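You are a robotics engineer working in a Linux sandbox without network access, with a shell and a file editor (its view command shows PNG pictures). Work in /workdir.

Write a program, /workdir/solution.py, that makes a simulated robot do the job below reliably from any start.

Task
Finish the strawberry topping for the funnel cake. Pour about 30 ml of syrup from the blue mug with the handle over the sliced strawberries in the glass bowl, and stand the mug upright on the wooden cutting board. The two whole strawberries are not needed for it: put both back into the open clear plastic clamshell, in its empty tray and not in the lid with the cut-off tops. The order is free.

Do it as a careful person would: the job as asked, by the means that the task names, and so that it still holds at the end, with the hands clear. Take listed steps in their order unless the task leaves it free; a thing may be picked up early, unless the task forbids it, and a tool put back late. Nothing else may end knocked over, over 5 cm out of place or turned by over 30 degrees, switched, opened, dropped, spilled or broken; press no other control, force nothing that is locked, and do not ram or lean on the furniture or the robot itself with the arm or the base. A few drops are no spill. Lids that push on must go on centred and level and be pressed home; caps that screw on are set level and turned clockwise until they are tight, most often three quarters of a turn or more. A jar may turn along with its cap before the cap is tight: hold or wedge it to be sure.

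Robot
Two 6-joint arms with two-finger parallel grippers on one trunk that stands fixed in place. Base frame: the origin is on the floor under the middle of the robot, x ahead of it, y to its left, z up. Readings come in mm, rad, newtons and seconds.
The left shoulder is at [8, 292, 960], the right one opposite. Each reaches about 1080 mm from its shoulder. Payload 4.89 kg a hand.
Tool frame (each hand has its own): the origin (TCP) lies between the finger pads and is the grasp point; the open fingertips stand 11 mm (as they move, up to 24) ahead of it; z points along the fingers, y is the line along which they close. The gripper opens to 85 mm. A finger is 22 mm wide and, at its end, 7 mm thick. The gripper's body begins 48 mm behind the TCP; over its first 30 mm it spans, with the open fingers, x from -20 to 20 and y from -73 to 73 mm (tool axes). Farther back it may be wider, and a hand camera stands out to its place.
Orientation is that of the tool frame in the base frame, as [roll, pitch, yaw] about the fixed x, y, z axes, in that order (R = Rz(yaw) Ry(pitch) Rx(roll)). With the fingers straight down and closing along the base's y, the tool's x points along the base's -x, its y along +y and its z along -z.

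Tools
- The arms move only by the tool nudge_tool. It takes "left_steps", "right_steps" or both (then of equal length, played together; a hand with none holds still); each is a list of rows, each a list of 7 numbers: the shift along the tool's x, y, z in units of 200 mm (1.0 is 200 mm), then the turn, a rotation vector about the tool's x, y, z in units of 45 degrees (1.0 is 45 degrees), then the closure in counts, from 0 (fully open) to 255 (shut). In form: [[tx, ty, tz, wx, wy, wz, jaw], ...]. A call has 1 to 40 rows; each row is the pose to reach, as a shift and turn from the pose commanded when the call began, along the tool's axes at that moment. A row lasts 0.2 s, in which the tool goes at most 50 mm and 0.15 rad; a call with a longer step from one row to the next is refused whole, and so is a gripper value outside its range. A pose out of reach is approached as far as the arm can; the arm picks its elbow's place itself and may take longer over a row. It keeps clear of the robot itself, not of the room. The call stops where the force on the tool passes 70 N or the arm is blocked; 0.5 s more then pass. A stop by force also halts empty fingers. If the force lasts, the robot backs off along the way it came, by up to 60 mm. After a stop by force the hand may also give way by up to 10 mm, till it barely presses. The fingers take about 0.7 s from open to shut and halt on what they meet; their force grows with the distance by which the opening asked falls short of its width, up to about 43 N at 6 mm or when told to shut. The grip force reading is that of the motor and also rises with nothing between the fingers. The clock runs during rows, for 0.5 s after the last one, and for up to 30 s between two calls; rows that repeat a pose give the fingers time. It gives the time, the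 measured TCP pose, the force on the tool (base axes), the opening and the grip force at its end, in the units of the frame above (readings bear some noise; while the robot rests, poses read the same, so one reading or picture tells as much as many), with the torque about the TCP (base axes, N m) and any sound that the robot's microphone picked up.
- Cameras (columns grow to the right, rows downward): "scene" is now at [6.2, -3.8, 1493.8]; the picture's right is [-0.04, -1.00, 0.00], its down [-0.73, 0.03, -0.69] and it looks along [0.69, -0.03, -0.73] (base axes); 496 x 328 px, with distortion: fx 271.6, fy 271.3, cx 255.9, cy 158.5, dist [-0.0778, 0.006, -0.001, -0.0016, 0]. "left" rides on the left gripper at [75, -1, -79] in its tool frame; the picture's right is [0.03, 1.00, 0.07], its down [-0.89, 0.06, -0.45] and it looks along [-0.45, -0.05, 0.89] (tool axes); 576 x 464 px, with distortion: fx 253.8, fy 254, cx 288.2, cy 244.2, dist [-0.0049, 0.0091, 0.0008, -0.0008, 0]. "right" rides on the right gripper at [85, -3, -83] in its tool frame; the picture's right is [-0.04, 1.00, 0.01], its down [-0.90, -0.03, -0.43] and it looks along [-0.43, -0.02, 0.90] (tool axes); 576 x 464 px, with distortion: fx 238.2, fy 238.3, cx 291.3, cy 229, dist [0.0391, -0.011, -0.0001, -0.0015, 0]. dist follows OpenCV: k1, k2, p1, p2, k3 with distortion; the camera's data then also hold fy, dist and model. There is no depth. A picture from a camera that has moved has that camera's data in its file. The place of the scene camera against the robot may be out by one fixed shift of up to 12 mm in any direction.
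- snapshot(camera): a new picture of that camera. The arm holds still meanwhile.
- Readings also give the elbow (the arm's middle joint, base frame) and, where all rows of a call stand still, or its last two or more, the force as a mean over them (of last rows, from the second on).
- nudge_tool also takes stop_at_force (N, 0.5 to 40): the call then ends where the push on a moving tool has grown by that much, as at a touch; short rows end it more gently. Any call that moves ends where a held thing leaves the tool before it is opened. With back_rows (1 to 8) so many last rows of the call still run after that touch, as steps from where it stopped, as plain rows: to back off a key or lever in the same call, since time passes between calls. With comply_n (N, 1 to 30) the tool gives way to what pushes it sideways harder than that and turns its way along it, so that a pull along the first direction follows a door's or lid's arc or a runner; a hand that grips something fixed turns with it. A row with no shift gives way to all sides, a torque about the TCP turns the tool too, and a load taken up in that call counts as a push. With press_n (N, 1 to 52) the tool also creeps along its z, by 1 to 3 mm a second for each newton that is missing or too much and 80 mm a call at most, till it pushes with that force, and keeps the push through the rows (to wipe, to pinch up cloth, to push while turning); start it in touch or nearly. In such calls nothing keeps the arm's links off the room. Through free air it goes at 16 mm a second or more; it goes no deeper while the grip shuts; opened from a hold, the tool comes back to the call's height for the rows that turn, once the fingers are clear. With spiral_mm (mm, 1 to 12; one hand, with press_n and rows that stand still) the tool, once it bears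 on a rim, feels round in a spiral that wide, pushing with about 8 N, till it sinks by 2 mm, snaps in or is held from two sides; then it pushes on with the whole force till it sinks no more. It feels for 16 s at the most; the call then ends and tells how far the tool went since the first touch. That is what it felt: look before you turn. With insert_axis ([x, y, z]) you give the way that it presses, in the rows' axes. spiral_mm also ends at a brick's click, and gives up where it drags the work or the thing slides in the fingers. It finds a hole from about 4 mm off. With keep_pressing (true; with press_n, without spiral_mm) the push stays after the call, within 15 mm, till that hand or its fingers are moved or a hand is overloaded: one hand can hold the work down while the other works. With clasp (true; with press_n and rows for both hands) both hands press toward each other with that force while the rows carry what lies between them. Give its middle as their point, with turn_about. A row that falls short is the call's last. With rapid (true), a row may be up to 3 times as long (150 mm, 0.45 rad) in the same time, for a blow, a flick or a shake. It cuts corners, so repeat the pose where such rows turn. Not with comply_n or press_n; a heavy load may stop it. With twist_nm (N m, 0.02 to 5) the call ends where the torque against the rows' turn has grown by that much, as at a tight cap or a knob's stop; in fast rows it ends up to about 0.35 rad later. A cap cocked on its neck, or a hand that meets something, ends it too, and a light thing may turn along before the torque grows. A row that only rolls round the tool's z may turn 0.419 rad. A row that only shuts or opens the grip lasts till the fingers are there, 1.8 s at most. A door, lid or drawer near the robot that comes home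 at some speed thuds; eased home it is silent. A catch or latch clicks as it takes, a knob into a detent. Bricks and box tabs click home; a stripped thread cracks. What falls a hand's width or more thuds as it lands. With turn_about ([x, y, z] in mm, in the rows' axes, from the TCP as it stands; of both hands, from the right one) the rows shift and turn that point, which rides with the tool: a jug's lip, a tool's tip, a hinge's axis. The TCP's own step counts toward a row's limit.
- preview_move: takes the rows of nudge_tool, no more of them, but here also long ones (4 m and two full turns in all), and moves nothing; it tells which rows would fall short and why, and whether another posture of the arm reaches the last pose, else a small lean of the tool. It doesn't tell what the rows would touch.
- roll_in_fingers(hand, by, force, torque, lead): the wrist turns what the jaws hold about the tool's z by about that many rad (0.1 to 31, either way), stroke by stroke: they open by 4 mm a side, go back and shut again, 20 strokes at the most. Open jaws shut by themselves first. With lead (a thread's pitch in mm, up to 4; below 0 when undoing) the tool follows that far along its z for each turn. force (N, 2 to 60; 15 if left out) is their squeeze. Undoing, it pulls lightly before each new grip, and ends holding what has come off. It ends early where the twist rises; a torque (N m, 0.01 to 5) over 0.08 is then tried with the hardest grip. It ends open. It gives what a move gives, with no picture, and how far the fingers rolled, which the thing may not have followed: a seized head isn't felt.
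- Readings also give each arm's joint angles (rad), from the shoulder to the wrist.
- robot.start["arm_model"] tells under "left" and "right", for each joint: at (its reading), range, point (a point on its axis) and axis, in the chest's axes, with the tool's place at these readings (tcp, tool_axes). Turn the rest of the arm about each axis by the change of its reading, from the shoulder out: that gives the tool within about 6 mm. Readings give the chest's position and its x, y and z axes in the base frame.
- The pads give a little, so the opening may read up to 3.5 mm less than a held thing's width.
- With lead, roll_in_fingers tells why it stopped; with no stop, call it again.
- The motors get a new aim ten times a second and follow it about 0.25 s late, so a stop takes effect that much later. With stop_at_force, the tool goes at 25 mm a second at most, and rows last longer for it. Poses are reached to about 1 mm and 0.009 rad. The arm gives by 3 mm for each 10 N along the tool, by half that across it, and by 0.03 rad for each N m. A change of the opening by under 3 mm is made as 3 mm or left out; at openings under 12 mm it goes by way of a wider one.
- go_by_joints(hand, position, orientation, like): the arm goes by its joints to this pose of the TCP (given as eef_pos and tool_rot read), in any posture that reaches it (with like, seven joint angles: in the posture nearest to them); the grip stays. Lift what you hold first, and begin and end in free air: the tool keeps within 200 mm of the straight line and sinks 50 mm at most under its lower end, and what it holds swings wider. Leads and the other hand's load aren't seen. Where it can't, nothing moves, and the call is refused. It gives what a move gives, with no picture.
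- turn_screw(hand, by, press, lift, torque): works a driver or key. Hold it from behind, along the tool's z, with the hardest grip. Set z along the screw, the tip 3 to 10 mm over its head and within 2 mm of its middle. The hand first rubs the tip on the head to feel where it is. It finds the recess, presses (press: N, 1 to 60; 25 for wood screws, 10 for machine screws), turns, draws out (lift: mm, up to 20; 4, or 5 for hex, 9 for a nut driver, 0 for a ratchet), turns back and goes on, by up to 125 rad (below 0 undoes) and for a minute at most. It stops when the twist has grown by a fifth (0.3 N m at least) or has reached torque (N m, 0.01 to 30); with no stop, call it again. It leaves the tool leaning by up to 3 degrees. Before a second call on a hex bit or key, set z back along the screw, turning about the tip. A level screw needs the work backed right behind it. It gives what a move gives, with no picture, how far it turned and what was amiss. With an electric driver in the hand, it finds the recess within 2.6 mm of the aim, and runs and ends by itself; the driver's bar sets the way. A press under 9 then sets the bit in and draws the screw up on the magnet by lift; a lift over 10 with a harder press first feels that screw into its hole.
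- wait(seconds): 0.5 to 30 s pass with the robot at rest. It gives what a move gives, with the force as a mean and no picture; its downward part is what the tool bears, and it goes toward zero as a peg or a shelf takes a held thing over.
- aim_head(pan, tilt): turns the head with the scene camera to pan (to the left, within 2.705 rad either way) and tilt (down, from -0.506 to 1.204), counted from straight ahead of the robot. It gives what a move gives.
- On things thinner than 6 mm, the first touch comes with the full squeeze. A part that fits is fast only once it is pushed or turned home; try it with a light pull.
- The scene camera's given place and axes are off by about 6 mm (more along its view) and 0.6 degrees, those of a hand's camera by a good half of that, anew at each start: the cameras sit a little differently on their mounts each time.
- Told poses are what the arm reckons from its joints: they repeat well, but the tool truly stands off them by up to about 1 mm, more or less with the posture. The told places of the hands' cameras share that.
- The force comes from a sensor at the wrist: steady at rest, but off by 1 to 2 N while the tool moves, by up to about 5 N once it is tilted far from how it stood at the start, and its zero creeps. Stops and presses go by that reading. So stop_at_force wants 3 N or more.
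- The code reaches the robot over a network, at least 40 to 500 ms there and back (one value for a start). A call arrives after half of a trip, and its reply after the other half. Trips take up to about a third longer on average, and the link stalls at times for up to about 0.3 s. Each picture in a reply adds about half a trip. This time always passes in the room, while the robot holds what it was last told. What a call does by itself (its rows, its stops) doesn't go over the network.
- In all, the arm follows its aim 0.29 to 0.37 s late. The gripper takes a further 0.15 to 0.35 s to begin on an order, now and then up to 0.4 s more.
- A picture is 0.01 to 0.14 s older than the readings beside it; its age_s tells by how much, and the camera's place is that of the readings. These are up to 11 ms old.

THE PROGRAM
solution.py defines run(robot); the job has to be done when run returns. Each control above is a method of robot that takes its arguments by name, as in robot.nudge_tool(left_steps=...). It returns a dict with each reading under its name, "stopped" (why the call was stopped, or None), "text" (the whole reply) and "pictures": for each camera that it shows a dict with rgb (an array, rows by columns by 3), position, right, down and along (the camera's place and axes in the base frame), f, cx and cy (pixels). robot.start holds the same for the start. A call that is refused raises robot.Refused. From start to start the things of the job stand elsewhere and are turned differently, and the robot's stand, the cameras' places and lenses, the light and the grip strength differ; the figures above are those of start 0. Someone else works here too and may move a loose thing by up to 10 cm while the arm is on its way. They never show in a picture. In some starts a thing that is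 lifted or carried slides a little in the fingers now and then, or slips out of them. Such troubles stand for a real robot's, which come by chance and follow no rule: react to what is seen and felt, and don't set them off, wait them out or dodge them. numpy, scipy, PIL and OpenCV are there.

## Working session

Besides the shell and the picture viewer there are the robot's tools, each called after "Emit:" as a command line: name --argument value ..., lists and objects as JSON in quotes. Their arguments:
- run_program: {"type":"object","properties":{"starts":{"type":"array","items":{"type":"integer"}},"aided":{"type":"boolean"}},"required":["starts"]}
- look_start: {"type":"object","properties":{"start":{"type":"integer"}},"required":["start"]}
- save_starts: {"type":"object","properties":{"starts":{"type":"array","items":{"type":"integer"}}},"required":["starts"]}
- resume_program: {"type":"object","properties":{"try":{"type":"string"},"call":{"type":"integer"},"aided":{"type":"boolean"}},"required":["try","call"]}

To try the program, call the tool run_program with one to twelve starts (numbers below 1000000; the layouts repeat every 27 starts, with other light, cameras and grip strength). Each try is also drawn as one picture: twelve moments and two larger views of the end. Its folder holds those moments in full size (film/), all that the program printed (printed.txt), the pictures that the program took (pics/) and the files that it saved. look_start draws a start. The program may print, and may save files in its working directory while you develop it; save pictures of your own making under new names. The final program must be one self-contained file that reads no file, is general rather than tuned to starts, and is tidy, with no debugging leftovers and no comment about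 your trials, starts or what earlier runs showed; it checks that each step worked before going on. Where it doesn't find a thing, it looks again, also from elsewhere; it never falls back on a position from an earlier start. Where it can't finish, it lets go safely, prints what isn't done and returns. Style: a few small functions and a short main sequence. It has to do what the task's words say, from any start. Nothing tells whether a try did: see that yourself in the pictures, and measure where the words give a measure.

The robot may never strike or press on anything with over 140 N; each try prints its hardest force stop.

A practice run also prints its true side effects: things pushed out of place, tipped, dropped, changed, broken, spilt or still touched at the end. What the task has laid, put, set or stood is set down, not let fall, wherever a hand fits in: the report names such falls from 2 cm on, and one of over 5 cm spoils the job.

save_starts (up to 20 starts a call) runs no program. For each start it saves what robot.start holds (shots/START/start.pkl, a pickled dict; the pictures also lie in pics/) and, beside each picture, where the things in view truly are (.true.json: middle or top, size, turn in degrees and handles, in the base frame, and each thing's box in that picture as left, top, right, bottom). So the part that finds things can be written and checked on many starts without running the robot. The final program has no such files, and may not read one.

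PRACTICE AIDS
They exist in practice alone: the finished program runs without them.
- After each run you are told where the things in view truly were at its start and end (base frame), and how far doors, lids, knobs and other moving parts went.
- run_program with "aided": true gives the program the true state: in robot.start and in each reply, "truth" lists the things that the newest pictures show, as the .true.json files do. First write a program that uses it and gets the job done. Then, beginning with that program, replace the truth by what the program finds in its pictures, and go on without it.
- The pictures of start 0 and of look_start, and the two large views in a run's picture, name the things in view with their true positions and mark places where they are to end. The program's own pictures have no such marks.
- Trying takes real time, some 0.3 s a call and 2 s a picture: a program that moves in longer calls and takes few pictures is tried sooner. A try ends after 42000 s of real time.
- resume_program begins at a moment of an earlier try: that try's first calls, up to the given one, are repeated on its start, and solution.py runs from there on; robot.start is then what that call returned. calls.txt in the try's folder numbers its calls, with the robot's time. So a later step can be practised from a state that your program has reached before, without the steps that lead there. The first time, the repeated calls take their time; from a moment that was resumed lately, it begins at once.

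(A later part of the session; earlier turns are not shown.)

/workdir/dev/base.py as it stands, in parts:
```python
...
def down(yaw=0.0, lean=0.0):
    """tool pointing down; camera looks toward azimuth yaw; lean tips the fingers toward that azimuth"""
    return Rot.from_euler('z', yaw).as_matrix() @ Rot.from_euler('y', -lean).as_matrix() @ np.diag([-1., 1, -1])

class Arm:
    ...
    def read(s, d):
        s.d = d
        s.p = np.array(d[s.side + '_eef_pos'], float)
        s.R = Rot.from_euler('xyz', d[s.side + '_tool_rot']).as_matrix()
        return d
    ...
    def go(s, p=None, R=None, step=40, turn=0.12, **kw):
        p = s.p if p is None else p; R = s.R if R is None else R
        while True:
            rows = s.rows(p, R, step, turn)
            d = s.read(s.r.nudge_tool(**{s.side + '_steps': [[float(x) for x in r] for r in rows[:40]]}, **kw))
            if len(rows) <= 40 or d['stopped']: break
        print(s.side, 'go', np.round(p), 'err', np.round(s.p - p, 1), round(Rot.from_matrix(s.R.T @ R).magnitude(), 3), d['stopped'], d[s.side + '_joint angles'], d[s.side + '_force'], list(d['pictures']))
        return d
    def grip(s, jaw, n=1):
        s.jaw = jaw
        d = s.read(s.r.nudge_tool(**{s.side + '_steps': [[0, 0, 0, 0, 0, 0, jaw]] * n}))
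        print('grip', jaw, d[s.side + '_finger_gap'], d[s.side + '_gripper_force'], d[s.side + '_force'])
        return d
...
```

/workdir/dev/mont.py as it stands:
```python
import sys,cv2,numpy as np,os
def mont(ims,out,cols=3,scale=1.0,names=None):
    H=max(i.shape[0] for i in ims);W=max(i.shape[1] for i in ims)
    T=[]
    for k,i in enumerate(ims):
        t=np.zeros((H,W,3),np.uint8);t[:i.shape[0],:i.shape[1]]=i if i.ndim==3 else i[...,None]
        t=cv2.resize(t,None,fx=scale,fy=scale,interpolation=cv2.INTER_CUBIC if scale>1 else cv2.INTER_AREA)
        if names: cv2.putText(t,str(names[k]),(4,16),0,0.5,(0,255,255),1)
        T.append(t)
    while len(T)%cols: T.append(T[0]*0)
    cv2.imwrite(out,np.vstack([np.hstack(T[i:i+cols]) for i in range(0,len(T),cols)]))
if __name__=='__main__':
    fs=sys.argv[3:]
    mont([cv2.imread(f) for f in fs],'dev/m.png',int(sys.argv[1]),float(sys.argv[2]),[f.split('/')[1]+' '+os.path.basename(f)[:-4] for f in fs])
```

Emit:
run_program --starts '[27,28,29,31]' --aided true

```text
start 27: the program ran to its end; ended at 87 s after 51 calls; force stops 0; side effects: none; picture: runs/006_start27/film.png
truly, at the start (base frame, mm): mug middle [547.0, -404.0, 950.0], turned -129.0 degrees; glass bowl middle [888.0, -92.0, 946.0], turned -89.0 degrees; cutting board top [802.0, -123.0, 920.0], turned -89.0 degrees; strawberry middle [598.0, 18.0, 915.0], turned -89.0 degrees; strawberry clamshell middle [1086.0, 354.0, 921.0], turned 104.0 degrees; strawberry middle [588.0, 357.0, 923.0], turned 79.0 degrees
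truly, at the end (base frame, mm): mug middle [779.0, -203.0, 968.0], turned 51.0 degrees; glass bowl middle [888.0, -92.0, 946.0], turned -89.0 degrees; cutting board top [802.0, -123.0, 920.0], turned -89.0 degrees; strawberry middle [598.0, 18.0, 915.0], turned -89.0 degrees; strawberry clamshell middle [1086.0, 354.0, 921.0], turned 104.0 degrees; strawberry middle [588.0, 357.0, 923.0], turned 79.0 degrees; strawberry top middle [1001.0, 431.0, 913.0], turned 84.0 degrees; strawberry top middle [1060.0, 443.0, 913.0], turned 95.0 degrees; strawberry top middle [1026.0, 460.0, 914.0], turned 88.0 degrees; strawberry top middle [1011.0, 488.0, 925.0], turned 71.0 degrees; clamshell lid middle [1055.0, 477.0, 917.0], turned to 178.8 degrees (shut 0.0, open 180.0); strawberry top middle [1067.0, 474.0, 910.0], turned 151.0 degrees; strawberry top middle [985.0, 486.0, 915.0], turned 85.0 degrees; strawberry top middle [1048.0, 493.0, 915.0], turned 74.0 degrees; strawberry top middle [1092.0, 487.0, 911.0], turned 95.0 degrees; strawberry top middle [1077.0, 510.0, 911.0], turned 101.0 degrees
truly, parts that move: top utensil unit drawer slides from 0 (shut) to 475 (open) mm: 0 at the start, 0 to 0 on the way, 0 at the end; top cutlery unit drawer slides from 0 (shut) to 475 (open) mm: 0 at the start, 0 to 0 on the way, 0 at the end; second cutlery unit drawer slides from 0 (shut) to 475 (open) mm: 0 at the start, 0 to 0 on the way, 0 at the end; clamshell lid turns from 0 (shut) to 180 (open) degrees: 178.8 at the start, 178.8 to 178.8 on the way, 178.8 at the end; scraps tub lid turns from 0 (shut) to 108 (open) degrees: -0 at the start, -0 to -0 on the way, -0 at the end; scraps tub handle turns from -138 (shut) to 138 (open) degrees: -138 at the start, -138 to -138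 on the way, -138 at the end
[]
right go [ 738. -182. 1082.] err [-0.5  1.1  1.2] 0.01 None [0.148, 0.525, 0.0, 1.054, 1.58, 1.562, 0.834] [-0.4, -0.5, -4.4] []
right go [ 738. -182. 1082.] err [ 0.8 -0.3  0.4] 0.005 None [0.15, 0.529, 0.0, 1.049, 1.58, 1.574, 2.417] [-0.4, 0.6, -4.3] []
right go [ 739. -182. 1082.] err [0.  0.1 0. ] 0.0 None [0.15, 0.529, 0.0, 1.049, 1.58, 1.574, 2.416] [-0.7, 0.7, -4.1] []
right go [ 921.  -52. 1071.] err [-24.5 -17.5  -0.5] 0.029 None [0.209, 1.148, 0.0, 0.019, 1.356, 1.431, 2.496] [0.1, 0.5, -4.8] []
right go [ 921.  -52. 1073.] err [-1.   0.5  0.4] 0.005 None [0.178, 0.909, 0.0, 0.606, 1.934, 1.25, 2.519] [-0.4, 0.0, -4.6] []
right go [ 920.  -54. 1070.] err [ 0.4 -0.7  0.3] 0.002 None [0.14, 0.822, 0.0, 0.89, 2.3, 1.108, 2.55] [0.1, 0.6, -4.3] []
right go [ 778. -202. 1082.] err [ 0.1 -0.3 -0.2] 0.008 None [0.113, 0.614, 0.0, 0.915, 1.534, 1.567, 2.381] [0.1, -0.4, -4.3] []
right go [ 778. -202. 1012.] err [ 0.  -0.3 -0.7] 0.002 None [0.113, 0.623, 0.0, 1.08, 1.709, 1.567, 2.381] [0.5, -0.2, -3.7] []
right go [ 778. -202.  992.] err [0.6 0.1 6.9] 0.0 stopped in row 10 (right hand): the force on the tool changed by as much as was asked; the commanded pose now lies on the row's line, as far along as the tool got [0.113, 0.63, 0.0, 1.1, 1.735, 1.566, 2.381] [0.3, 0.1, -1.4] []
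grip 0 85.3 0.0 [0.7, 0.1, 0.4]
right go [ 778. -202. 1062.] err [ 0.2  0.1 -0.1] 0.0 None [0.113, 0.616, 0.0, 0.963, 1.583, 1.567, 2.381] [-0.1, 0.3, -0.6] []
right go [ 746. -240. 1062.] err [0. 0. 0.] 0.002 None [0.065, 0.501, 0.0, 1.143, 1.649, 1.566, 2.332] [-0.4, -0.3, 0.0] []
right go [ 400 -600 1200] err [ 1.2 -0.6  2.2] 0.002 None [-0.846, -0.293, 0.0, 1.667, 1.372, 1.562, 1.421] [-0.7, 0.7, 0.6] []
left go [ 598.   18. 1022.] err [-0.9 -0.2 -2.1] 0.002 None [0.443, 0.424, 0.0, 1.365, 1.789, 1.573, 0.442] [0.0, 0.7, -0.6] []
left go [ 588.  357. 1022.] err [-0.2  0.9  0.2] 0.002 None [-0.138, 0.096, 0.0, 1.782, 1.878, 1.569, -0.14] [0.3, -0.3, -0.6] []
left go [ 600.  300. 1082.] err [ 1.1 -0.8 -0.1] 0.003 None [-0.023, 0.119, 0.0, 1.602, 1.721, 1.573, -1.325] [0.3, 0.6, -0.2] []
left go [ 935.  470. 1102.] err [-0.6  0.5  0. ] 0.008 None [-0.237, 0.649, 0.0, 1.051, 2.286, 1.477, -2.85] [-0.3, -0.9, -0.4] []
left go [ 954.  405. 1032.] err [-0.1 -0.2  0. ] 0.009 None [-0.161, 0.728, 0.0, 1.108, 2.438, 1.468, -2.847] [0.3, -0.7, -0.5] []
left go [1016.  358. 1002.] err [ 0.7 -0.5 -0.3] 0.009 None [-0.099, 0.937, 0.0, 0.798, 2.321, 1.478, -2.834] [-0.2, -0.8, -0.5] []

start 28: the program ran to its end; ended at 97 s after 51 calls; force stops 0; side effects: none; picture: runs/006_start28/film.png
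truly, at the start (base frame, mm): mug middle [634.0, -481.0, 939.0], turned -90.0 degrees; glass bowl middle [863.0, -68.0, 935.0], turned -87.0 degrees; cutting board top [778.0, -102.0, 910.0], turned -87.0 degrees; strawberry middle [569.0, 32.0, 904.0], turned -87.0 degrees; strawberry clamshell middle [688.0, 274.0, 910.0], turned 116.0 degrees; strawberry middle [407.0, 223.0, 913.0], turned -158.0 degrees; strawberry top middle [589.0, 332.0, 902.0], turned 96.0 degrees; strawberry top middle [562.0, 383.0, 904.0], turned 99.0 degrees; strawberry top middle [586.0, 390.0, 913.0], turned 81.0 degrees; strawberry top middle [607.0, 366.0, 902.0], turned 100.0 degrees; strawberry top middle [644.0, 356.0, 902.0], turned 107.0 degrees; clamshell lid middle [633.0, 388.0, 905.0], turned to 180.0 degrees (shut 0.0, open 180.0); strawberry top middle [622.0, 403.0, 903.0], turned 86.0 degrees
truly, at the end (base frame, mm): mug middle [752.0, -178.0, 957.0], turned 50.0 degrees; glass bowl middle [863.0, -68.0, 935.0], turned -87.0 degrees; cutting board top [778.0, -102.0, 910.0], turned -87.0 degrees; strawberry middle [569.0, 32.0, 904.0], turned -87.0 degrees; strawberry clamshell middle [688.0, 274.0, 910.0], turned 116.0 degrees; strawberry middle [407.0, 223.0, 913.0], turned -158.0 degrees; strawberry top middle [589.0, 332.0, 902.0], turned 96.0 degrees; strawberry top middle [644.0, 356.0, 902.0], turned 107.0 degrees; strawberry top middle [607.0, 366.0, 902.0], turned 100.0 degrees; strawberry top middle [586.0, 390.0, 913.0], turned 81.0 degrees; clamshell lid middle [633.0, 388.0, 905.0], turned to 180.0 degrees (shut 0.0, open 180.0); strawberry top middle [645.0, 388.0, 898.0], turned 163.0 degrees; strawberry top middle [562.0, 383.0, 904.0], turned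 99.0 degrees; strawberry top middle [622.0, 403.0, 903.0], turned 86.0 degrees; strawberry top middle [667.0, 405.0, 899.0], turned 107.0 degrees; strawberry top middle [647.0, 425.0, 898.0], turned 113.0 degrees
truly, parts that move: clamshell lid turns from 0 (shut) to 180 (open) degrees: 180 at the start, 180 to 180 on the way, 180 at the end; top utensil unit drawer slides from 0 (shut) to 475 (open) mm: 0 at the start, 0 to 0 on the way, 0 at the end; second utensil unit drawer slides from 0 (shut) to 475 (open) mm: 0 at the start, 0 to 0 on the way, 0 at the end
right go [ 713. -158. 1072.] err [-0.9 -0.3  2.4] 0.012 None [0.188, 0.48, 0.0, 1.143, 1.63, 1.564, 0.531] [0.6, -0.3, -4.8] []
right go [ 713. -158. 1072.] err [-0.3  0.4  0.3] 0.006 None [0.19, 0.487, 0.0, 1.136, 1.625, 1.573, 2.464] [0.3, 0.5, -5.0] []
right go [ 713. -158. 1072.] err [ 0.5 -0.1 -0.1] 0.003 None [0.19, 0.489, 0.0, 1.136, 1.625, 1.571, 2.463] [0.3, 0.7, -5.5] []
right go [ 896.  -28. 1061.] err [-2.5 -0.7 -1.9] 0.008 None [0.255, 1.171, 0.0, 0.019, 1.41, 1.426, 2.543] [-0.4, -0.5, -5.3] []
right go [ 896.  -28. 1063.] err [2.1 0.1 1.6] 0.013 None [0.209, 0.871, 0.0, 0.698, 1.984, 1.253, 2.548] [0.6, -0.3, -4.6] []
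right go [ 895.  -30. 1060.] err [-0.2  0.1 -0.3] 0.005 None [0.176, 0.782, 0.0, 0.993, 2.382, 1.131, 2.585] [0.4, -1.0, -4.4] []
right go [ 753. -178. 1072.] err [ 1.4  0.  -0.1] 0.006 None [0.15, 0.571, 0.0, 1.009, 1.585, 1.567, 2.416] [0.1, 0.1, -4.5] []
right go [ 753. -178. 1002.] err [-0.7  0.  -0.4] 0.0 None [0.152, 0.585, 0.0, 1.169, 1.759, 1.567, 2.416] [0.9, 0.2, -5.1] []
right go [ 753. -178.  982.] err [ 0.1 -0.2  7.7] 0.0 stopped in row 9 (right hand): the force on the tool changed by as much as was asked; the commanded pose now lies on the row's line, as far along as the tool got [0.152, 0.592, 0.0, 1.189, 1.784, 1.567, 2.416] [-0.7, 1.2, -2.6] []
grip 0 85.1 0.0 [-0.2, 0.4, -0.3]
right go [ 753. -178. 1052.] err [-0.3 -0.1 -0.1] 0.0 None [0.152, 0.569, 0.0, 1.065, 1.637, 1.567, 2.416] [0.7, 0.5, -1.2] []
right go [ 721. -216. 1052.] err [0.4 0.8 0.5] 0.002 None [0.103, 0.459, 0.0, 1.234, 1.698, 1.566, 2.368] [1.1, 0.8, -0.5] []
right go [ 400 -600 1200] err [-0.2  0.5  2.7] 0.006 None [-0.845, -0.297, 0.0, 1.667, 1.372, 1.569, 1.421] [-0.2, 0.5, -0.6] []
left go [ 569.   32. 1012.] err [ 0.2  0.9 -3. ] 0.004 None [0.44, 0.358, 0.0, 1.489, 1.845, 1.574, 0.44] [0.1, -0.3, -0.6] []
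left go [ 407.  223. 1012.] err [0.2 0.1 0.4] 0.002 None [0.175, -0.232, 0.0, 2.112, 1.881, 1.573, 0.175] [-1.0, -0.5, 0.2] []
left go [ 600.  300. 1072.] err [ 0.2  0.2 -1.2] 0.011 None [-0.028, 0.124, 0.0, 1.62, 1.735, 1.566, -1.328] [-0.9, -0.2, -0.4] []
left go [ 513.  395. 1092.] err [-0.1 -0.9  0. ] 0.01 None [-0.38, -0.428, 0.0, 2.281, 2.419, 1.328, -3.067] [-0.7, -0.9, -1.0] []
left go [ 548.  339. 1022.] err [0.3 0.4 0.6] 0.007 None [-0.215, -0.201, 0.0, 2.328, 2.693, 1.367, -3.016] [-0.7, 0.2, -1.3] []
left go [620. 290. 992.] err [-0.8 -0.7 -1. ] 0.005 None [-0.084, 0.068, 0.0, 2.185, 2.829, 1.393, -2.964] [-0.9, 0.7, -0.8] []

start 29: the program ran to its end; ended at 75 s after 50 calls; force stops 0; side effects: none; picture: runs/006_start29/film.png
truly, at the start (base frame, mm): mug middle [414.0, -450.0, 944.0], turned 93.0 degrees; glass bowl middle [796.0, -201.0, 940.0], turned -97.0 degrees; cutting board top [706.0, -221.0, 914.0], turned -97.0 degrees; strawberry middle [522.0, -54.0, 909.0], turned -97.0 degrees; strawberry clamshell middle [1033.0, 179.0, 915.0], turned 19.0 degrees; strawberry middle [525.0, 52.0, 917.0], turned 3.0 degrees
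truly, at the end (base frame, mm): mug middle [673.0, -326.0, 962.0], turned 51.0 degrees; glass bowl middle [796.0, -201.0, 940.0], turned -97.0 degrees; cutting board top [706.0, -221.0, 914.0], turned -97.0 degrees; strawberry middle [522.0, -54.0, 909.0], turned -97.0 degrees; strawberry clamshell middle [1033.0, 179.0, 915.0], turned 19.0 degrees; strawberry middle [525.0, 52.0, 917.0], turned 3.0 degrees; strawberry top middle [1119.0, 214.0, 907.0], turned 10.0 degrees; strawberry top middle [1101.0, 271.0, 907.0], turned -1.0 degrees; strawberry top middle [1133.0, 249.0, 907.0], turned 4.0 degrees; strawberry top middle [1150.0, 209.0, 903.0], turned 66.0 degrees; clamshell lid middle [1152.0, 221.0, 910.0], turned to 180.0 degrees (shut 0.0, open 180.0); strawberry top middle [1159.0, 267.0, 918.0], turned -16.0 degrees; strawberry top middle [1165.0, 186.0, 904.0], turned 10.0 degrees; strawberry top middle [1168.0, 230.0, 907.0], turned -11.0 degrees; strawberry top middle [1154.0, 292.0, 909.0], turned 2.0 degrees; strawberry top middle [1187.0, 203.0, 903.0], turned 16.0 degrees
truly, parts that move: top cutlery unit drawer slides from 0 (shut) to 475 (open) mm: 0 at the start, 0 to 0 on the way, 0 at the end; clamshell lid turns from 0 (shut) to 180 (open) degrees: 180 at the start, 180 to 180 on the way, 180 at the end; scraps tub lid turns from 0 (shut) to 108 (open) degrees: -0 at the start, -0 to -0 on the way, -0 at the end
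414. -450. 1076.] err [-0.6 -0.2  0.2] 0.003 None [-0.475, -0.393, 0.0, 2.053, 1.66, 1.569, 1.051] [0.0, 0.1, -4.9] []
right go [ 646. -291. 1076.] err [ 0.2  0.4 -0.5] 0.003 None [-0.009, 0.23, 0.0, 1.485, 1.719, 1.571, 2.262] [-0.1, 0.0, -4.7] []
right go [ 646. -291. 1076.] err [ 0.3 -0.4 -1. ] 0.002 None [-0.009, 0.23, 0.0, 1.489, 1.719, 1.571, 2.26] [0.0, 0.0, -4.8] []
right go [ 829. -161. 1065.] err [-0.6  0.4 -0.3] 0.007 None [0.106, 0.653, 0.0, 0.96, 1.796, 1.395, 2.391] [0.1, -0.5, -4.5] []
right go [ 829. -161. 1067.] err [ 0.3 -0.6  0.2] 0.006 None [0.044, 0.552, 0.0, 1.229, 2.149, 1.19, 2.384] [0.6, -0.6, -4.8] []
right go [ 828. -163. 1064.] err [-0.   0.2 -0.3] 0.003 None [-0.002, 0.515, 0.0, 1.412, 2.452, 1.033, 2.416] [1.3, -0.8, -4.2] []
right go [ 686. -311. 1076.] err [-0.1 -0.3 -0.7] 0.011 None [-0.044, 0.311, 0.0, 1.382, 1.7, 1.564, 2.224] [0.2, 0.3, -4.6] []
right go [ 686. -311. 1006.] err [-1.1  0.1 -0.1] 0.009 None [-0.04, 0.346, 0.0, 1.513, 1.861, 1.569, 2.227] [0.3, 0.5, -4.5] []
right go [ 686. -311.  986.] err [ 0.  -0.2 10.3] 0.002 stopped in row 8 (right hand): the force on the tool changed by as much as was asked; the commanded pose now lies on the row's line, as far along as the tool got [-0.04, 0.356, 0.0, 1.525, 1.881, 1.571, 2.227] [-0.4, 0.0, -2.1] []
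grip 0 85.1 0.0 [0.0, -0.6, 0.2]
right go [ 686. -311. 1056.] err [-0.3 -0.3 -0.2] 0.001 None [-0.04, 0.321, 0.0, 1.417, 1.738, 1.571, 2.227] [0.4, 0.1, -0.4] []
right go [ 654. -350. 1056.] err [-0.6  0.7 -0.4] 0.002 None [-0.108, 0.23, 0.0, 1.536, 1.768, 1.569, 2.159] [0.7, -0.2, -0.4] []
right go [ 400 -600 1200] err [-1.5  0.9  0.2] 0.004 None [-0.846, -0.302, 0.0, 1.677, 1.375, 1.566, 1.421] [0.2, 0.1, 0.2] []
left go [ 522.  -54. 1016.] err [ 0.9  1.7 -2.6] 0.002 None [0.592, 0.405, 0.0, 1.412, 1.817, 1.571, 0.592] [-0.5, -0.6, -0.6] []
left go [ 525.   52. 1016.] err [-1.  -1.7  0.6] 0.002 None [0.445, 0.244, 0.0, 1.621, 1.866, 1.573, 0.445] [-0.5, -0.6, -0.8] []
left go [ 600.  300. 1076.] err [0.8 0.3 0.4] 0.003 None [-0.026, 0.12, 0.0, 1.613, 1.73, 1.571, -1.325] [-0.2, -0.9, 0.8] []
left go [1004.  248. 1096.] err [-0.7 -0.7 -1.6] 0.003 None [0.017, 0.918, 0.0, 0.602, 2.114, 1.478, -2.838] [-1.9, -0.1, 0.0] []
left go [ 963.  221. 1026.] err [-0.6  0.1  0.8] 0.006 None [0.047, 0.815, 0.0, 0.967, 2.379, 1.477, -2.836] [-1.9, 0.5, -0.2] []
left go [965. 196. 996.] err [-0.1 -0.   0.5] 0.006 None [0.073, 0.86, 0.0, 0.958, 2.407, 1.473, -2.84] [-1.7, 0.2, -0.5] []

start 31: the program ran to its end; ended at 104 s after 50 calls; force stops 0; side effects: none; picture: runs/006_start31/film.png
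truly, at the start (base frame, mm): mug middle [519.0, -262.0, 941.0], turned 169.0 degrees; glass bowl middle [819.0, -244.0, 936.0], turned -95.0 degrees; cutting board top [730.0, -265.0, 911.0], turned -95.0 degrees; strawberry middle [542.0, -104.0, 906.0], turned -95.0 degrees; strawberry clamshell middle [927.0, 220.0, 912.0], turned -133.0 degrees; strawberry middle [473.0, 27.0, 914.0], turned 144.0 degrees; strawberry slice middle [781.0, -281.0, 957.0], turned -126.0 degrees; strawberry slice middle [778.0, -237.0, 951.0], turned -5.0 degrees; strawberry slice middle [791.0, -222.0, 949.0], turned 152.0 degrees; strawberry slice middle [805.0, -276.0, 952.0], turned 6.0 degrees; strawberry slice middle [803.0, -243.0, 947.0], turned -6.0 degrees; strawberry slice middle [816.0, -239.0, 953.0], turned -87.0 degrees; strawberry slice middle [806.0, -209.0, 943.0], turned -52.0 degrees; strawberry slice middle [821.0, -216.0, 950.0], turned 105.0 degrees; strawberry slice middle [825.0, -277.0, 949.0], turned -37.0 degrees; strawberry slice middle [833.0, -255.0, 953.0], turned 122.0 degrees
truly, at the end (base frame, mm): mug middle [708.0, -356.0, 959.0], turned 50.0 degrees; glass bowl middle [819.0, -244.0, 936.0], turned -95.0 degrees; cutting board top [730.0, -265.0, 911.0], turned -95.0 degrees; strawberry middle [542.0, -104.0, 906.0], turned -95.0 degrees; strawberry clamshell middle [927.0, 220.0, 912.0], turned -133.0 degrees; strawberry middle [473.0, 27.0, 914.0], turned 144.0 degrees; strawberry top middle [866.0, 150.0, 904.0], turned -142.0 degrees; strawberry top middle [812.0, 154.0, 901.0], turned -142.0 degrees; strawberry top middle [836.0, 140.0, 900.0], turned -86.0 degrees; clamshell lid middle [840.0, 128.0, 906.0], turned to 180.0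 degrees (shut 0.0, open 180.0); strawberry top middle [870.0, 112.0, 903.0], turned -149.0 degrees; strawberry top middle [801.0, 128.0, 900.0], turned -136.0 degrees; strawberry top middle [830.0, 113.0, 904.0], turned -164.0 degrees; strawberry top middle [909.0, 107.0, 903.0], turned -153.0 degrees; strawberry top middle [855.0, 84.0, 914.0], turned -168.0 degrees; strawberry top middle [871.0, 64.0, 906.0], turned -150.0 degrees
truly, parts that move: clamshell lid turns from 0 (shut) to 180 (open) degrees: 180 at the start, 180 to 180 on the way, 180 at the end; top cutlery unit drawer slides from 0 (shut) to 475 (open) mm: 0 at the start, 0 to 0 on the way, 0 at the end
[ 519. -262. 1072.] err [-0.4 -0.3 -0.1] 0.002 None [0.056, -0.04, 0.0, 1.791, 1.742, 1.576, 0.239] [0.0, 0.5, -5.2] []
right go [ 669. -334. 1073.] err [ 0.3 -1.4 -0.5] 0.002 None [-0.082, 0.267, 0.0, 1.445, 1.712, 1.569, 2.185] [-0.6, 0.0, -4.0] []
right go [ 669. -335. 1072.] err [ 0.   0.  -0.2] 0.0 None [-0.082, 0.267, 0.0, 1.445, 1.712, 1.571, 2.185] [-0.6, -0.3, -4.1] []
right go [ 852. -204. 1062.] err [ 0.8 -0.2  0.7] 0.009 None [0.044, 0.684, 0.0, 0.913, 1.777, 1.377, 2.337] [-0.9, -0.1, -5.1] []
right go [ 852. -204. 1064.] err [ 0.1 -0.7 -0.1] 0.008 None [-0.016, 0.583, 0.0, 1.178, 2.108, 1.171, 2.314] [-2.4, 1.3, -5.5] []
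right go [ 851. -206. 1061.] err [-0.4  0.8 -0.1] 0.002 None [-0.063, 0.546, 0.0, 1.361, 2.4, 1.002, 2.354] [-3.2, 1.4, -5.3] []
right go [ 709. -354. 1073.] err [0.1 0.2 0.2] 0.007 None [-0.105, 0.356, 0.0, 1.326, 1.686, 1.573, 2.169] [0.4, 0.1, -4.1] []
right go [ 709. -354. 1003.] err [-0.7  0.2 -0.2] 0.003 None [-0.105, 0.386, 0.0, 1.466, 1.857, 1.573, 2.168] [-0.7, 0.5, -4.1] []
right go [ 709. -354.  983.] err [-0.3  0.2 12.3] 0.002 stopped in row 7 (right hand): the force on the tool changed by as much as was asked; the commanded pose now lies on the row's line, as far along as the tool got [-0.105, 0.393, 0.0, 1.477, 1.873, 1.573, 2.168] [-0.8, -0.7, -1.8] []
grip 0 85.3 0.0 [-0.4, -0.3, 0.3]
right go [ 709. -354. 1053.] err [-0.3  0.2  0.6] 0.0 None [-0.105, 0.361, 0.0, 1.368, 1.735, 1.573, 2.168] [-0.2, -0.1, -0.4] []
right go [ 677. -392. 1054.] err [ 0.8 -0.2 -0.6] 0.002 None [-0.175, 0.279, 0.0, 1.48, 1.765, 1.571, 2.1] [-0.1, 0.2, -0.1] []
right go [ 400 -600 1200] err [ 0.4 -0.2  2.1] 0.001 None [-0.845, -0.298, 0.0, 1.67, 1.377, 1.566, 1.428] [-0.1, 0.7, -0.8] []
left go [ 542. -104. 1013.] err [ 0.3  0.6 -2.3] 0.002 None [0.637, 0.529, 0.0, 1.232, 1.759, 1.573, 0.637] [-0.7, 0.8, 1.1] []
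left go [ 473.   27. 1013.] err [ 0.  -0.1  0.8] 0.003 None [0.524, 0.192, 0.0, 1.695, 1.888, 1.569, 0.524] [-0.5, 0.4, 0.3] []
left go [ 600.  300. 1073.] err [0.4 0.7 0. ] 0.007 None [-0.028, 0.12, 0.0, 1.62, 1.737, 1.569, -1.325] [-0.3, -1.1, 0.7] []
left go [ 728.  169. 1093.] err [-0.7 -0.5 -0.4] 0.006 None [0.127, 0.258, 0.0, 1.662, 2.51, 1.443, -2.897] [-0.7, 1.4, 0.9] []
left go [ 777.  216. 1023.] err [ 0.1  0.3 -0.1] 0.005 None [0.054, 0.4, 0.0, 1.662, 2.648, 1.447, -2.89] [-0.8, 0.5, 2.0] []
left go [859. 236. 993.] err [-0.6 -0.3  0.3] 0.007 None [0.03, 0.588, 0.0, 1.445, 2.62, 1.463, -2.859] [-1.5, -0.4, 1.5] []
```

```bash
cd /workdir; grep MOVED runs/006*/printed.txt; cat > dev/inhand.py <<'E'
import pickle,sys,glob,numpy as np
for f in sys.argv[1:]:
    log=pickle.load(open(f+'/log.pkl','rb'))
    out=[]
    for l in log:
        if l['tag'].startswith('hand') and l['cam']=='right':
            m=[t for t in l['truth'] if t['name']=='mug'][0]
            out.append(f"{l['tag'][5:]}:{np.round(l['R'].T@(m['centre']-l['p'])).astype(int).tolist()} t{m['tilt']} g{l['gap']}")
    print(f[-8:],' '.join(out))
E
python3 dev/inhand.py runs/006*; python3 - <<'E'
import pickle,sys,glob
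sys.path.insert(0,'dev')
from mont import mont
ims=[];n=[]
for f in sorted(glob.glob('runs/006*/log.pkl')):
    for l in pickle.load(open(f,'rb')):
        if l['tag'] in ('board','mugA','hand_0','hand_42','clamB'): ims.append(l['pic']['rgb'][:,:,::-1]);n.append(f[9:16]+l['tag'])
mont(ims,'dev/m.png',5,0.68,n)
E
```

```text
_start27 g:[-1, 0, 31] t0 g77.1 0:[-1, 1, 31] t1 g77.1 15:[-1, 1, 30] t13 g77.1 30:[0, 1, 31] t29 g77.1 42:[-1, 0, 32] t41 g77.1 placed:[49, 1, 94] t0 g85.3
_start28 g:[0, 0, 32] t0 g77.2 0:[0, 0, 32] t0 g77.2 15:[0, 0, 32] t15 g77.2 30:[-1, 0, 33] t29 g77.2 42:[0, 0, 33] t42 g77.2 placed:[48, 0, 96] t0 g85.1
_start29 g:[0, 0, 31] t0 g77.1 0:[0, 1, 33] t0 g77.1 15:[0, 0, 31] t15 g77.1 30:[-2, 0, 32] t28 g77.1 42:[-7, 1, 32] t34 g77.1 placed:[30, 1, 93] t0 g85.1
_start31 g:[0, 0, 31] t0 g77.2 0:[1, 0, 34] t0 g77.2 15:[0, 0, 33] t16 g77.2 30:[1, 1, 34] t30 g77.2 42:[1, 1, 34] t42 g77.2 placed:[47, 0, 94] t0 g85.3
```

View /workdir/dev/m.png

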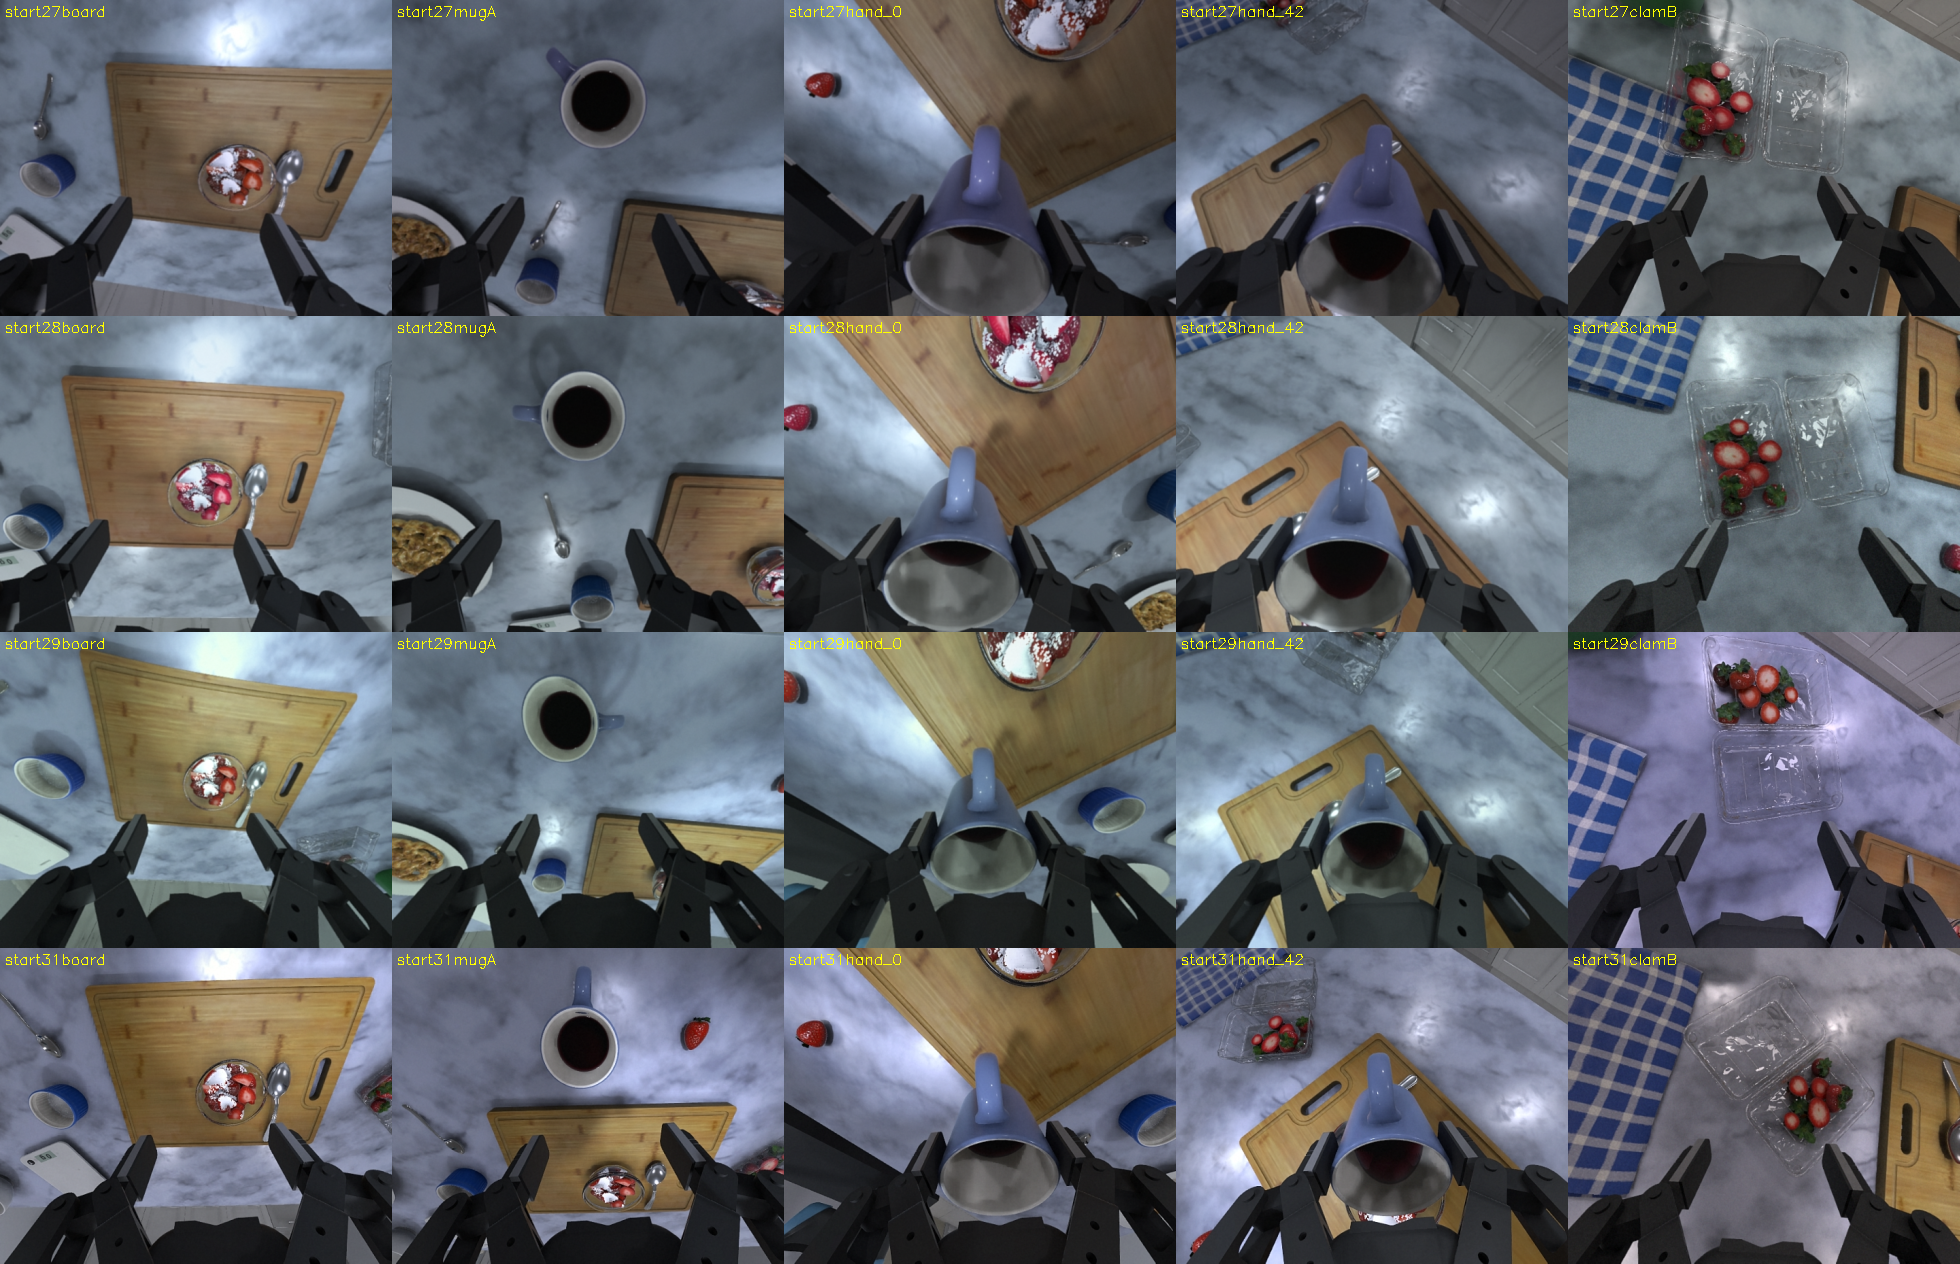

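```bash
cd /workdir; grep "grip 255" runs/006*/printed.txt; cat > dev/e5.py <<'E'
def wrap(a): return (a + np.pi) % (2 * np.pi) - np.pi
def hd(a): return np.array([np.cos(a), np.sin(a), 0])
def run(robot):
    L, R = Arm(robot, 'left'), Arm(robot, 'right')
    out = []
    def mug(): return [t for t in R.d['truth'] if t['name'] == 'mug'][0]
    def rel(): return f"{np.round(R.R.T @ (mug()['centre'] - R.p)).astype(int).tolist()} t{mug()['tilt']} g{R.d['right_finger_gap']}/{R.d['right_gripper_force']}"
    z0 = mug()['foot_top_z'][0]
    for D in [36, 28, 20]:
        c = np.array([*mug()['centre'][:2], z0]); yaw = wrap(np.radians(mug()['yaw'] - 180))
        R.go(c + [0, 0, 130], down(yaw)); R.go(c + [0, 0, 115], down(yaw))
        d = R.go(c + [0, 0, 95 - D], down(yaw), stop_at_force=6); out.append(f'D {D} got {z0 + 95 - R.p[2]:.1f} {d["stopped"]}')
        R.grip(255, 3); out.append(rel()); robot.snapshot(camera='right')
        q = np.array([600, -400, z0 + 150])
        R.go(R.p + [0, 0, 70], step=20); R.go(q, down(-2.2))
        for t in [20, 35, 45, 50, 50, 0]:
            R.go(q, down(-2.2, -np.radians(t)), turn=0.06); R.read(robot.wait(seconds=1.5)); out.append(f'{t}: ' + rel())
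        R.go(c + [0, 0, 150], down(yaw)); R.go(c + [0, 0, 95 - D + 15], step=20); R.go(c + [0, 0, 95 - D - 5], stop_at_force=4, step=2); R.grip(0, 3); R.go(c + [0, 0, 130], step=10)
    print('\n' * 1500 + '\n'.join(out))
E
cat dev/base.py dev/e5.py > solution.py; sed -i "s/^        print(s.side, 'go'/        if 0: print(s.side, 'go'/; s/^        print('grip'/        if 0: print('grip'/; s/'\\\\n' \* 1500 + //" solution.py; tail -1 solution.py
```

```text
runs/006_start27/printed.txt:grip 255 77.1 32.5 [0.1, 0.2, 0.3]
runs/006_start28/printed.txt:grip 255 77.2 23.9 [-0.1, 0.1, -0.4]
runs/006_start29/printed.txt:grip 255 77.1 29.4 [1.1, 0.0, 0.4]
runs/006_start31/printed.txt:grip 255 77.2 20.8 [0.3, 0.0, 0.2]
    print('\n'.join(out))
```

Emit:
run_program --starts '[29]' --aided true

```text
start 29: the program ran to its end; ended at 130 s after 72 calls; force stops 0; side effects: none; picture: runs/007_start29/film.png
truly, at the start (base frame, mm): mug middle [414.0, -450.0, 944.0], turned 93.0 degrees; glass bowl middle [796.0, -201.0, 940.0], turned -97.0 degrees; cutting board top [706.0, -221.0, 914.0], turned -97.0 degrees; strawberry middle [522.0, -54.0, 909.0], turned -97.0 degrees; strawberry clamshell middle [1033.0, 179.0, 915.0], turned 19.0 degrees; strawberry middle [525.0, 52.0, 917.0], turned 3.0 degrees
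truly, at the end (base frame, mm): mug middle [417.0, -504.0, 944.0], turned 100.0 degrees; glass bowl middle [796.0, -201.0, 940.0], turned -97.0 degrees; cutting board top [706.0, -221.0, 914.0], turned -97.0 degrees; strawberry middle [522.0, -54.0, 909.0], turned -97.0 degrees; strawberry clamshell middle [1033.0, 179.0, 915.0], turned 19.0 degrees; strawberry middle [525.0, 52.0, 917.0], turned 3.0 degrees; teaspoon middle [679.0, -607.0, 903.0], turned -60.0 degrees; sugar dish middle [795.0, -537.0, 919.0], turned -135.0 degrees; top utensil unit drawer middle [551.0, -764.0, 777.0], slid to 0.0 (shut 0.0, open 475.0)
truly, parts that move: top utensil unit drawer slides from 0 (shut) to 475 (open) mm: 0 at the start, 0 to 0 on the way, 0 at the end
D 36 got 35.4 None
[0, 0, 15] t0 g78.7/26.5
20: [1, 1, 17] t20 g76.8/28.5
35: [0, 0, 18] t36 g76.8/28.8
45: [-1, 0, 17] t45 g76.8/28.4
50: [-1, 0, 17] t49 g76.8/28.4
50: [-1, 0, 18] t49 g76.8/27.7
0: [-2, 0, 18] t1 g76.8/28.2
D 28 got 28.3 None
[-1, 0, 19] t0 g76.8/28.5
20: [-1, 1, 19] t20 g76.8/28.7
35: [-6, 1, 20] t28 g76.8/28.5
45: [-9, 1, 20] t34 g76.8/29.3
50: [-12, 1, 20] t36 g76.8/29.2
50: [-11, 0, 20] t35 g76.8/29.4
0: [-12, 1, 20] t14 g76.8/28.8
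D 20 got 20.4 None
[1, 0, 27] t0 g77.1/28.1
20: [1, 1, 27] t19 g77.1/28.6
35: [-5, 1, 28] t27 g77.1/28.6
45: [-9, 0, 28] t33 g77.1/28.4
50: [-19, 0, 27] t26 g77.1/29.3
50: [-19, 0, 27] t26 g77.1/29.4
0: [-15, 0, 28] t19 g77.1/29.1
```

```bash
cd /workdir; sed -i "s/^        print(s.side, 'go'/        note(s.side, 'go'/; s/^        print('grip'/        note('grip'/" dev/base.py; cat >> dev/base.py <<'E'
def note(*a):
    with open('notes.txt', 'a') as f: print(*a, file=f)
def leaned(az, lean, roll): return down(az, lean) @ Rot.from_euler('z', roll).as_matrix()
def wrap(a): return (a + np.pi) % (2 * np.pi) - np.pi
def hd(a): return np.array([np.cos(a), np.sin(a), 0])
def rv(v): return Rot.from_rotvec(v).as_matrix()
E
cat > dev/e6.py <<'E'
def run(robot):
    L, R = Arm(robot, 'left'), Arm(robot, 'right')
    log = []; T = {}
    def snap(c, tag):
        d = robot.snapshot(camera=c); a = R if c != 'left' else L
        for n in set(t['name'] for t in d['truth']):
            new = [t for t in d['truth'] if t['name'] == n]
            if n in ('mug', 'glass bowl', 'strawberry clamshell', 'strawberry') and n in T and len(T[n]) >= len(new):
                for t in new:
                    e = min(np.linalg.norm(np.subtract(t['centre'], o['centre'])) for o in T[n])
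                    if e > 4 and not (n == 'mug' and tag.startswith('hand')): print('MOVED', n, tag, round(e), t['centre'])
            if n != 'strawberry' or len(new) == 2: T[n] = new
        log.append(dict(tag=tag, cam=c, pic=d['pictures'][c], p=a.p, R=a.R, truth=d['truth'], T=dict(T), gap=a.d[a.side + '_finger_gap']))
        pickle.dump(log, open('log.pkl', 'wb'))
    AL, D, PHI = np.radians(35), 24, np.radians(72)
    G = lambda psi: leaned(psi, AL, np.pi)
    def turn(f, y0, y1, **kw):
        n = int(np.ceil(abs(y1 - y0) / 1.3 + 0.01))
        for y in np.linspace(y0, y1, n + 1)[1:]: R.go(f(y), G(y), **kw)
    L.go([350, 680, 1250], down(0)); R.go([350, -700, 1250], down(0))
    robot.aim_head(pan=0, tilt=0.7); snap('scene', 'scene')
    z0 = T['mug'][0]['foot_top_z'][0]; rim = z0 + 95
    C = lambda n, k=0: np.array([*T[n][k]['centre'][:2], z0], float)
    R.go([550, -400, z0 + 280], down(-1.3))
    R.go(C('glass bowl') + [-20, -20, 230], G(0.7)); snap('right', 'board')
    R.go(C('glass bowl') + [-40, -30, 130], G(0.7)); snap('right', 'bowl')
    v = C('mug') - [60, -420, 0]; az = np.arctan2(v[1], v[0])
    yA = az + np.pi / 2
    R.go(R.p + [0, 0, 50])
    turn(lambda y: C('mug') - 30 * hd(y) + [10, 10, 190], 0.7, yA); snap('right', 'mugA')
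    psi = az + np.clip((np.radians(T['mug'][0]['yaw'] + 15) - az + 0.4) % (2 * np.pi) - 0.4, 0.25, 5.2)
    y2 = psi + (2.0 if psi - az < 2.7 else -2.0)
    f = lambda y: C('mug') - 20 * hd(y) + [0, 0, 135]
    turn(f, yA, y2); snap('right', 'mugB')
    turn(f, y2, psi); snap('right', 'mugC')
    R.go(C('mug') - 2 * hd(psi) + [0, 0, 122], G(psi)); R.go(C('mug') - 2 * hd(psi) + [0, 0, 120], G(psi))
    d = R.go(C('mug') - 2 * hd(psi) + [0, 0, 95 - D], G(psi), stop_at_force=6)
    if d['stopped']: print('descent stopped', rim - R.p[2])
    R.grip(255, 3); snap('right', 'hand_g')
    R.go(R.p + [0, 0, 100], step=20)
    bowl = C('glass bowl'); v = bowl - [60, -420, 0]; ph = np.arctan2(v[1], v[0]) + np.radians(35)
    turn(lambda y: np.array([570, -330, z0 + 171]), psi, ph, step=25)
    L.go(bowl + [-20, 260, 200], down(-np.pi / 2, 0.4)); snap('left', 'hand_watch')
    u = hd(ph + PHI); ax = np.cross([0, 0, 1], u)
    def pose(t):
        t = np.radians(t); Q = rv(ax * t)
        lip = bowl - 15 * u + [0, 0, 68 + 16 + min(95 * np.cos(t), 50 / max(np.tan(t), 1e-6))]
        return lip + Q @ (-39 * u - 2 * hd(ph) + [0, 0, -D]), Q @ G(ph)
    def tilt(a, b):
        ts = np.linspace(a, b, int(abs(b - a) / 2.5) + 2)[1:]
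        rows = [[float(x) for x in R.rows(*pose(t))[-1]] for t in ts]
        d = R.read(robot.nudge_tool(right_steps=rows + rows[-1:] * 12)); note('tilt', b, d['stopped'], np.round(R.p - pose(b)[0], 1), d['right_joint angles'], d['right_force'])
    R.go(*pose(0), step=20); R.read(robot.wait(seconds=1.5)); snap('right', 'hand_0')
    tilt(0, 30); snap('right', 'hand_30'); tilt(30, 48); snap('right', 'hand_48'); snap('left', 'hand_watch48')
    tilt(48, 58); snap('right', 'hand_58'); snap('left', 'hand_watch58'); snap('scene', 'hand_scene')
    tilt(58, 0); snap('right', 'hand_0b')
    tilt(0, 55); tilt(55, 61); snap('right', 'hand_61'); snap('left', 'hand_watch61'); tilt(61, 0); snap('right', 'hand_0c')
    q = bowl + [-100, -120, 18 + 95 - D]
    R.go(q + [0, 0, 66], step=20); R.go(q + [0, 0, 15], step=20); R.go(q + [0, 0, -8], stop_at_force=4, step=2); R.grip(0, 3)
    R.go(q + [0, 0, 64], step=10); R.go(R.p - hd(ph) * 18); snap('right', 'hand_placed')
    R.go([450, -600, 1200], down(-1.3))
    L.go([600, 200, z0 + 180], leaned(0, 0, 1.3))
    for k in range(2):
        L.go(C('strawberry', k) + [0, 0, 120], leaned(0, 0, 1.3)); snap('left', 'berry')
    a = np.radians(T['strawberry clamshell'][0]['yaw'])
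    for tag, off, h, back in [('clamA', 127, 200, 100), ('clamB', 50, 130, 90), ('clamC', 0, 100, 70)]:
        q = C('strawberry clamshell') + off * hd(a); v = q - [60, 420, z0]; az = np.arctan2(v[1], v[0]); r = min(np.linalg.norm(v) - back, 1030 - 0.35 * h)
        L.go(np.array([60, 420, z0 + h]) + r * hd(az), leaned(az, 0.6, 2.6)); snap('left', tag)
E
cat dev/base.py dev/e6.py > solution.py
```

```text
(no output)
```

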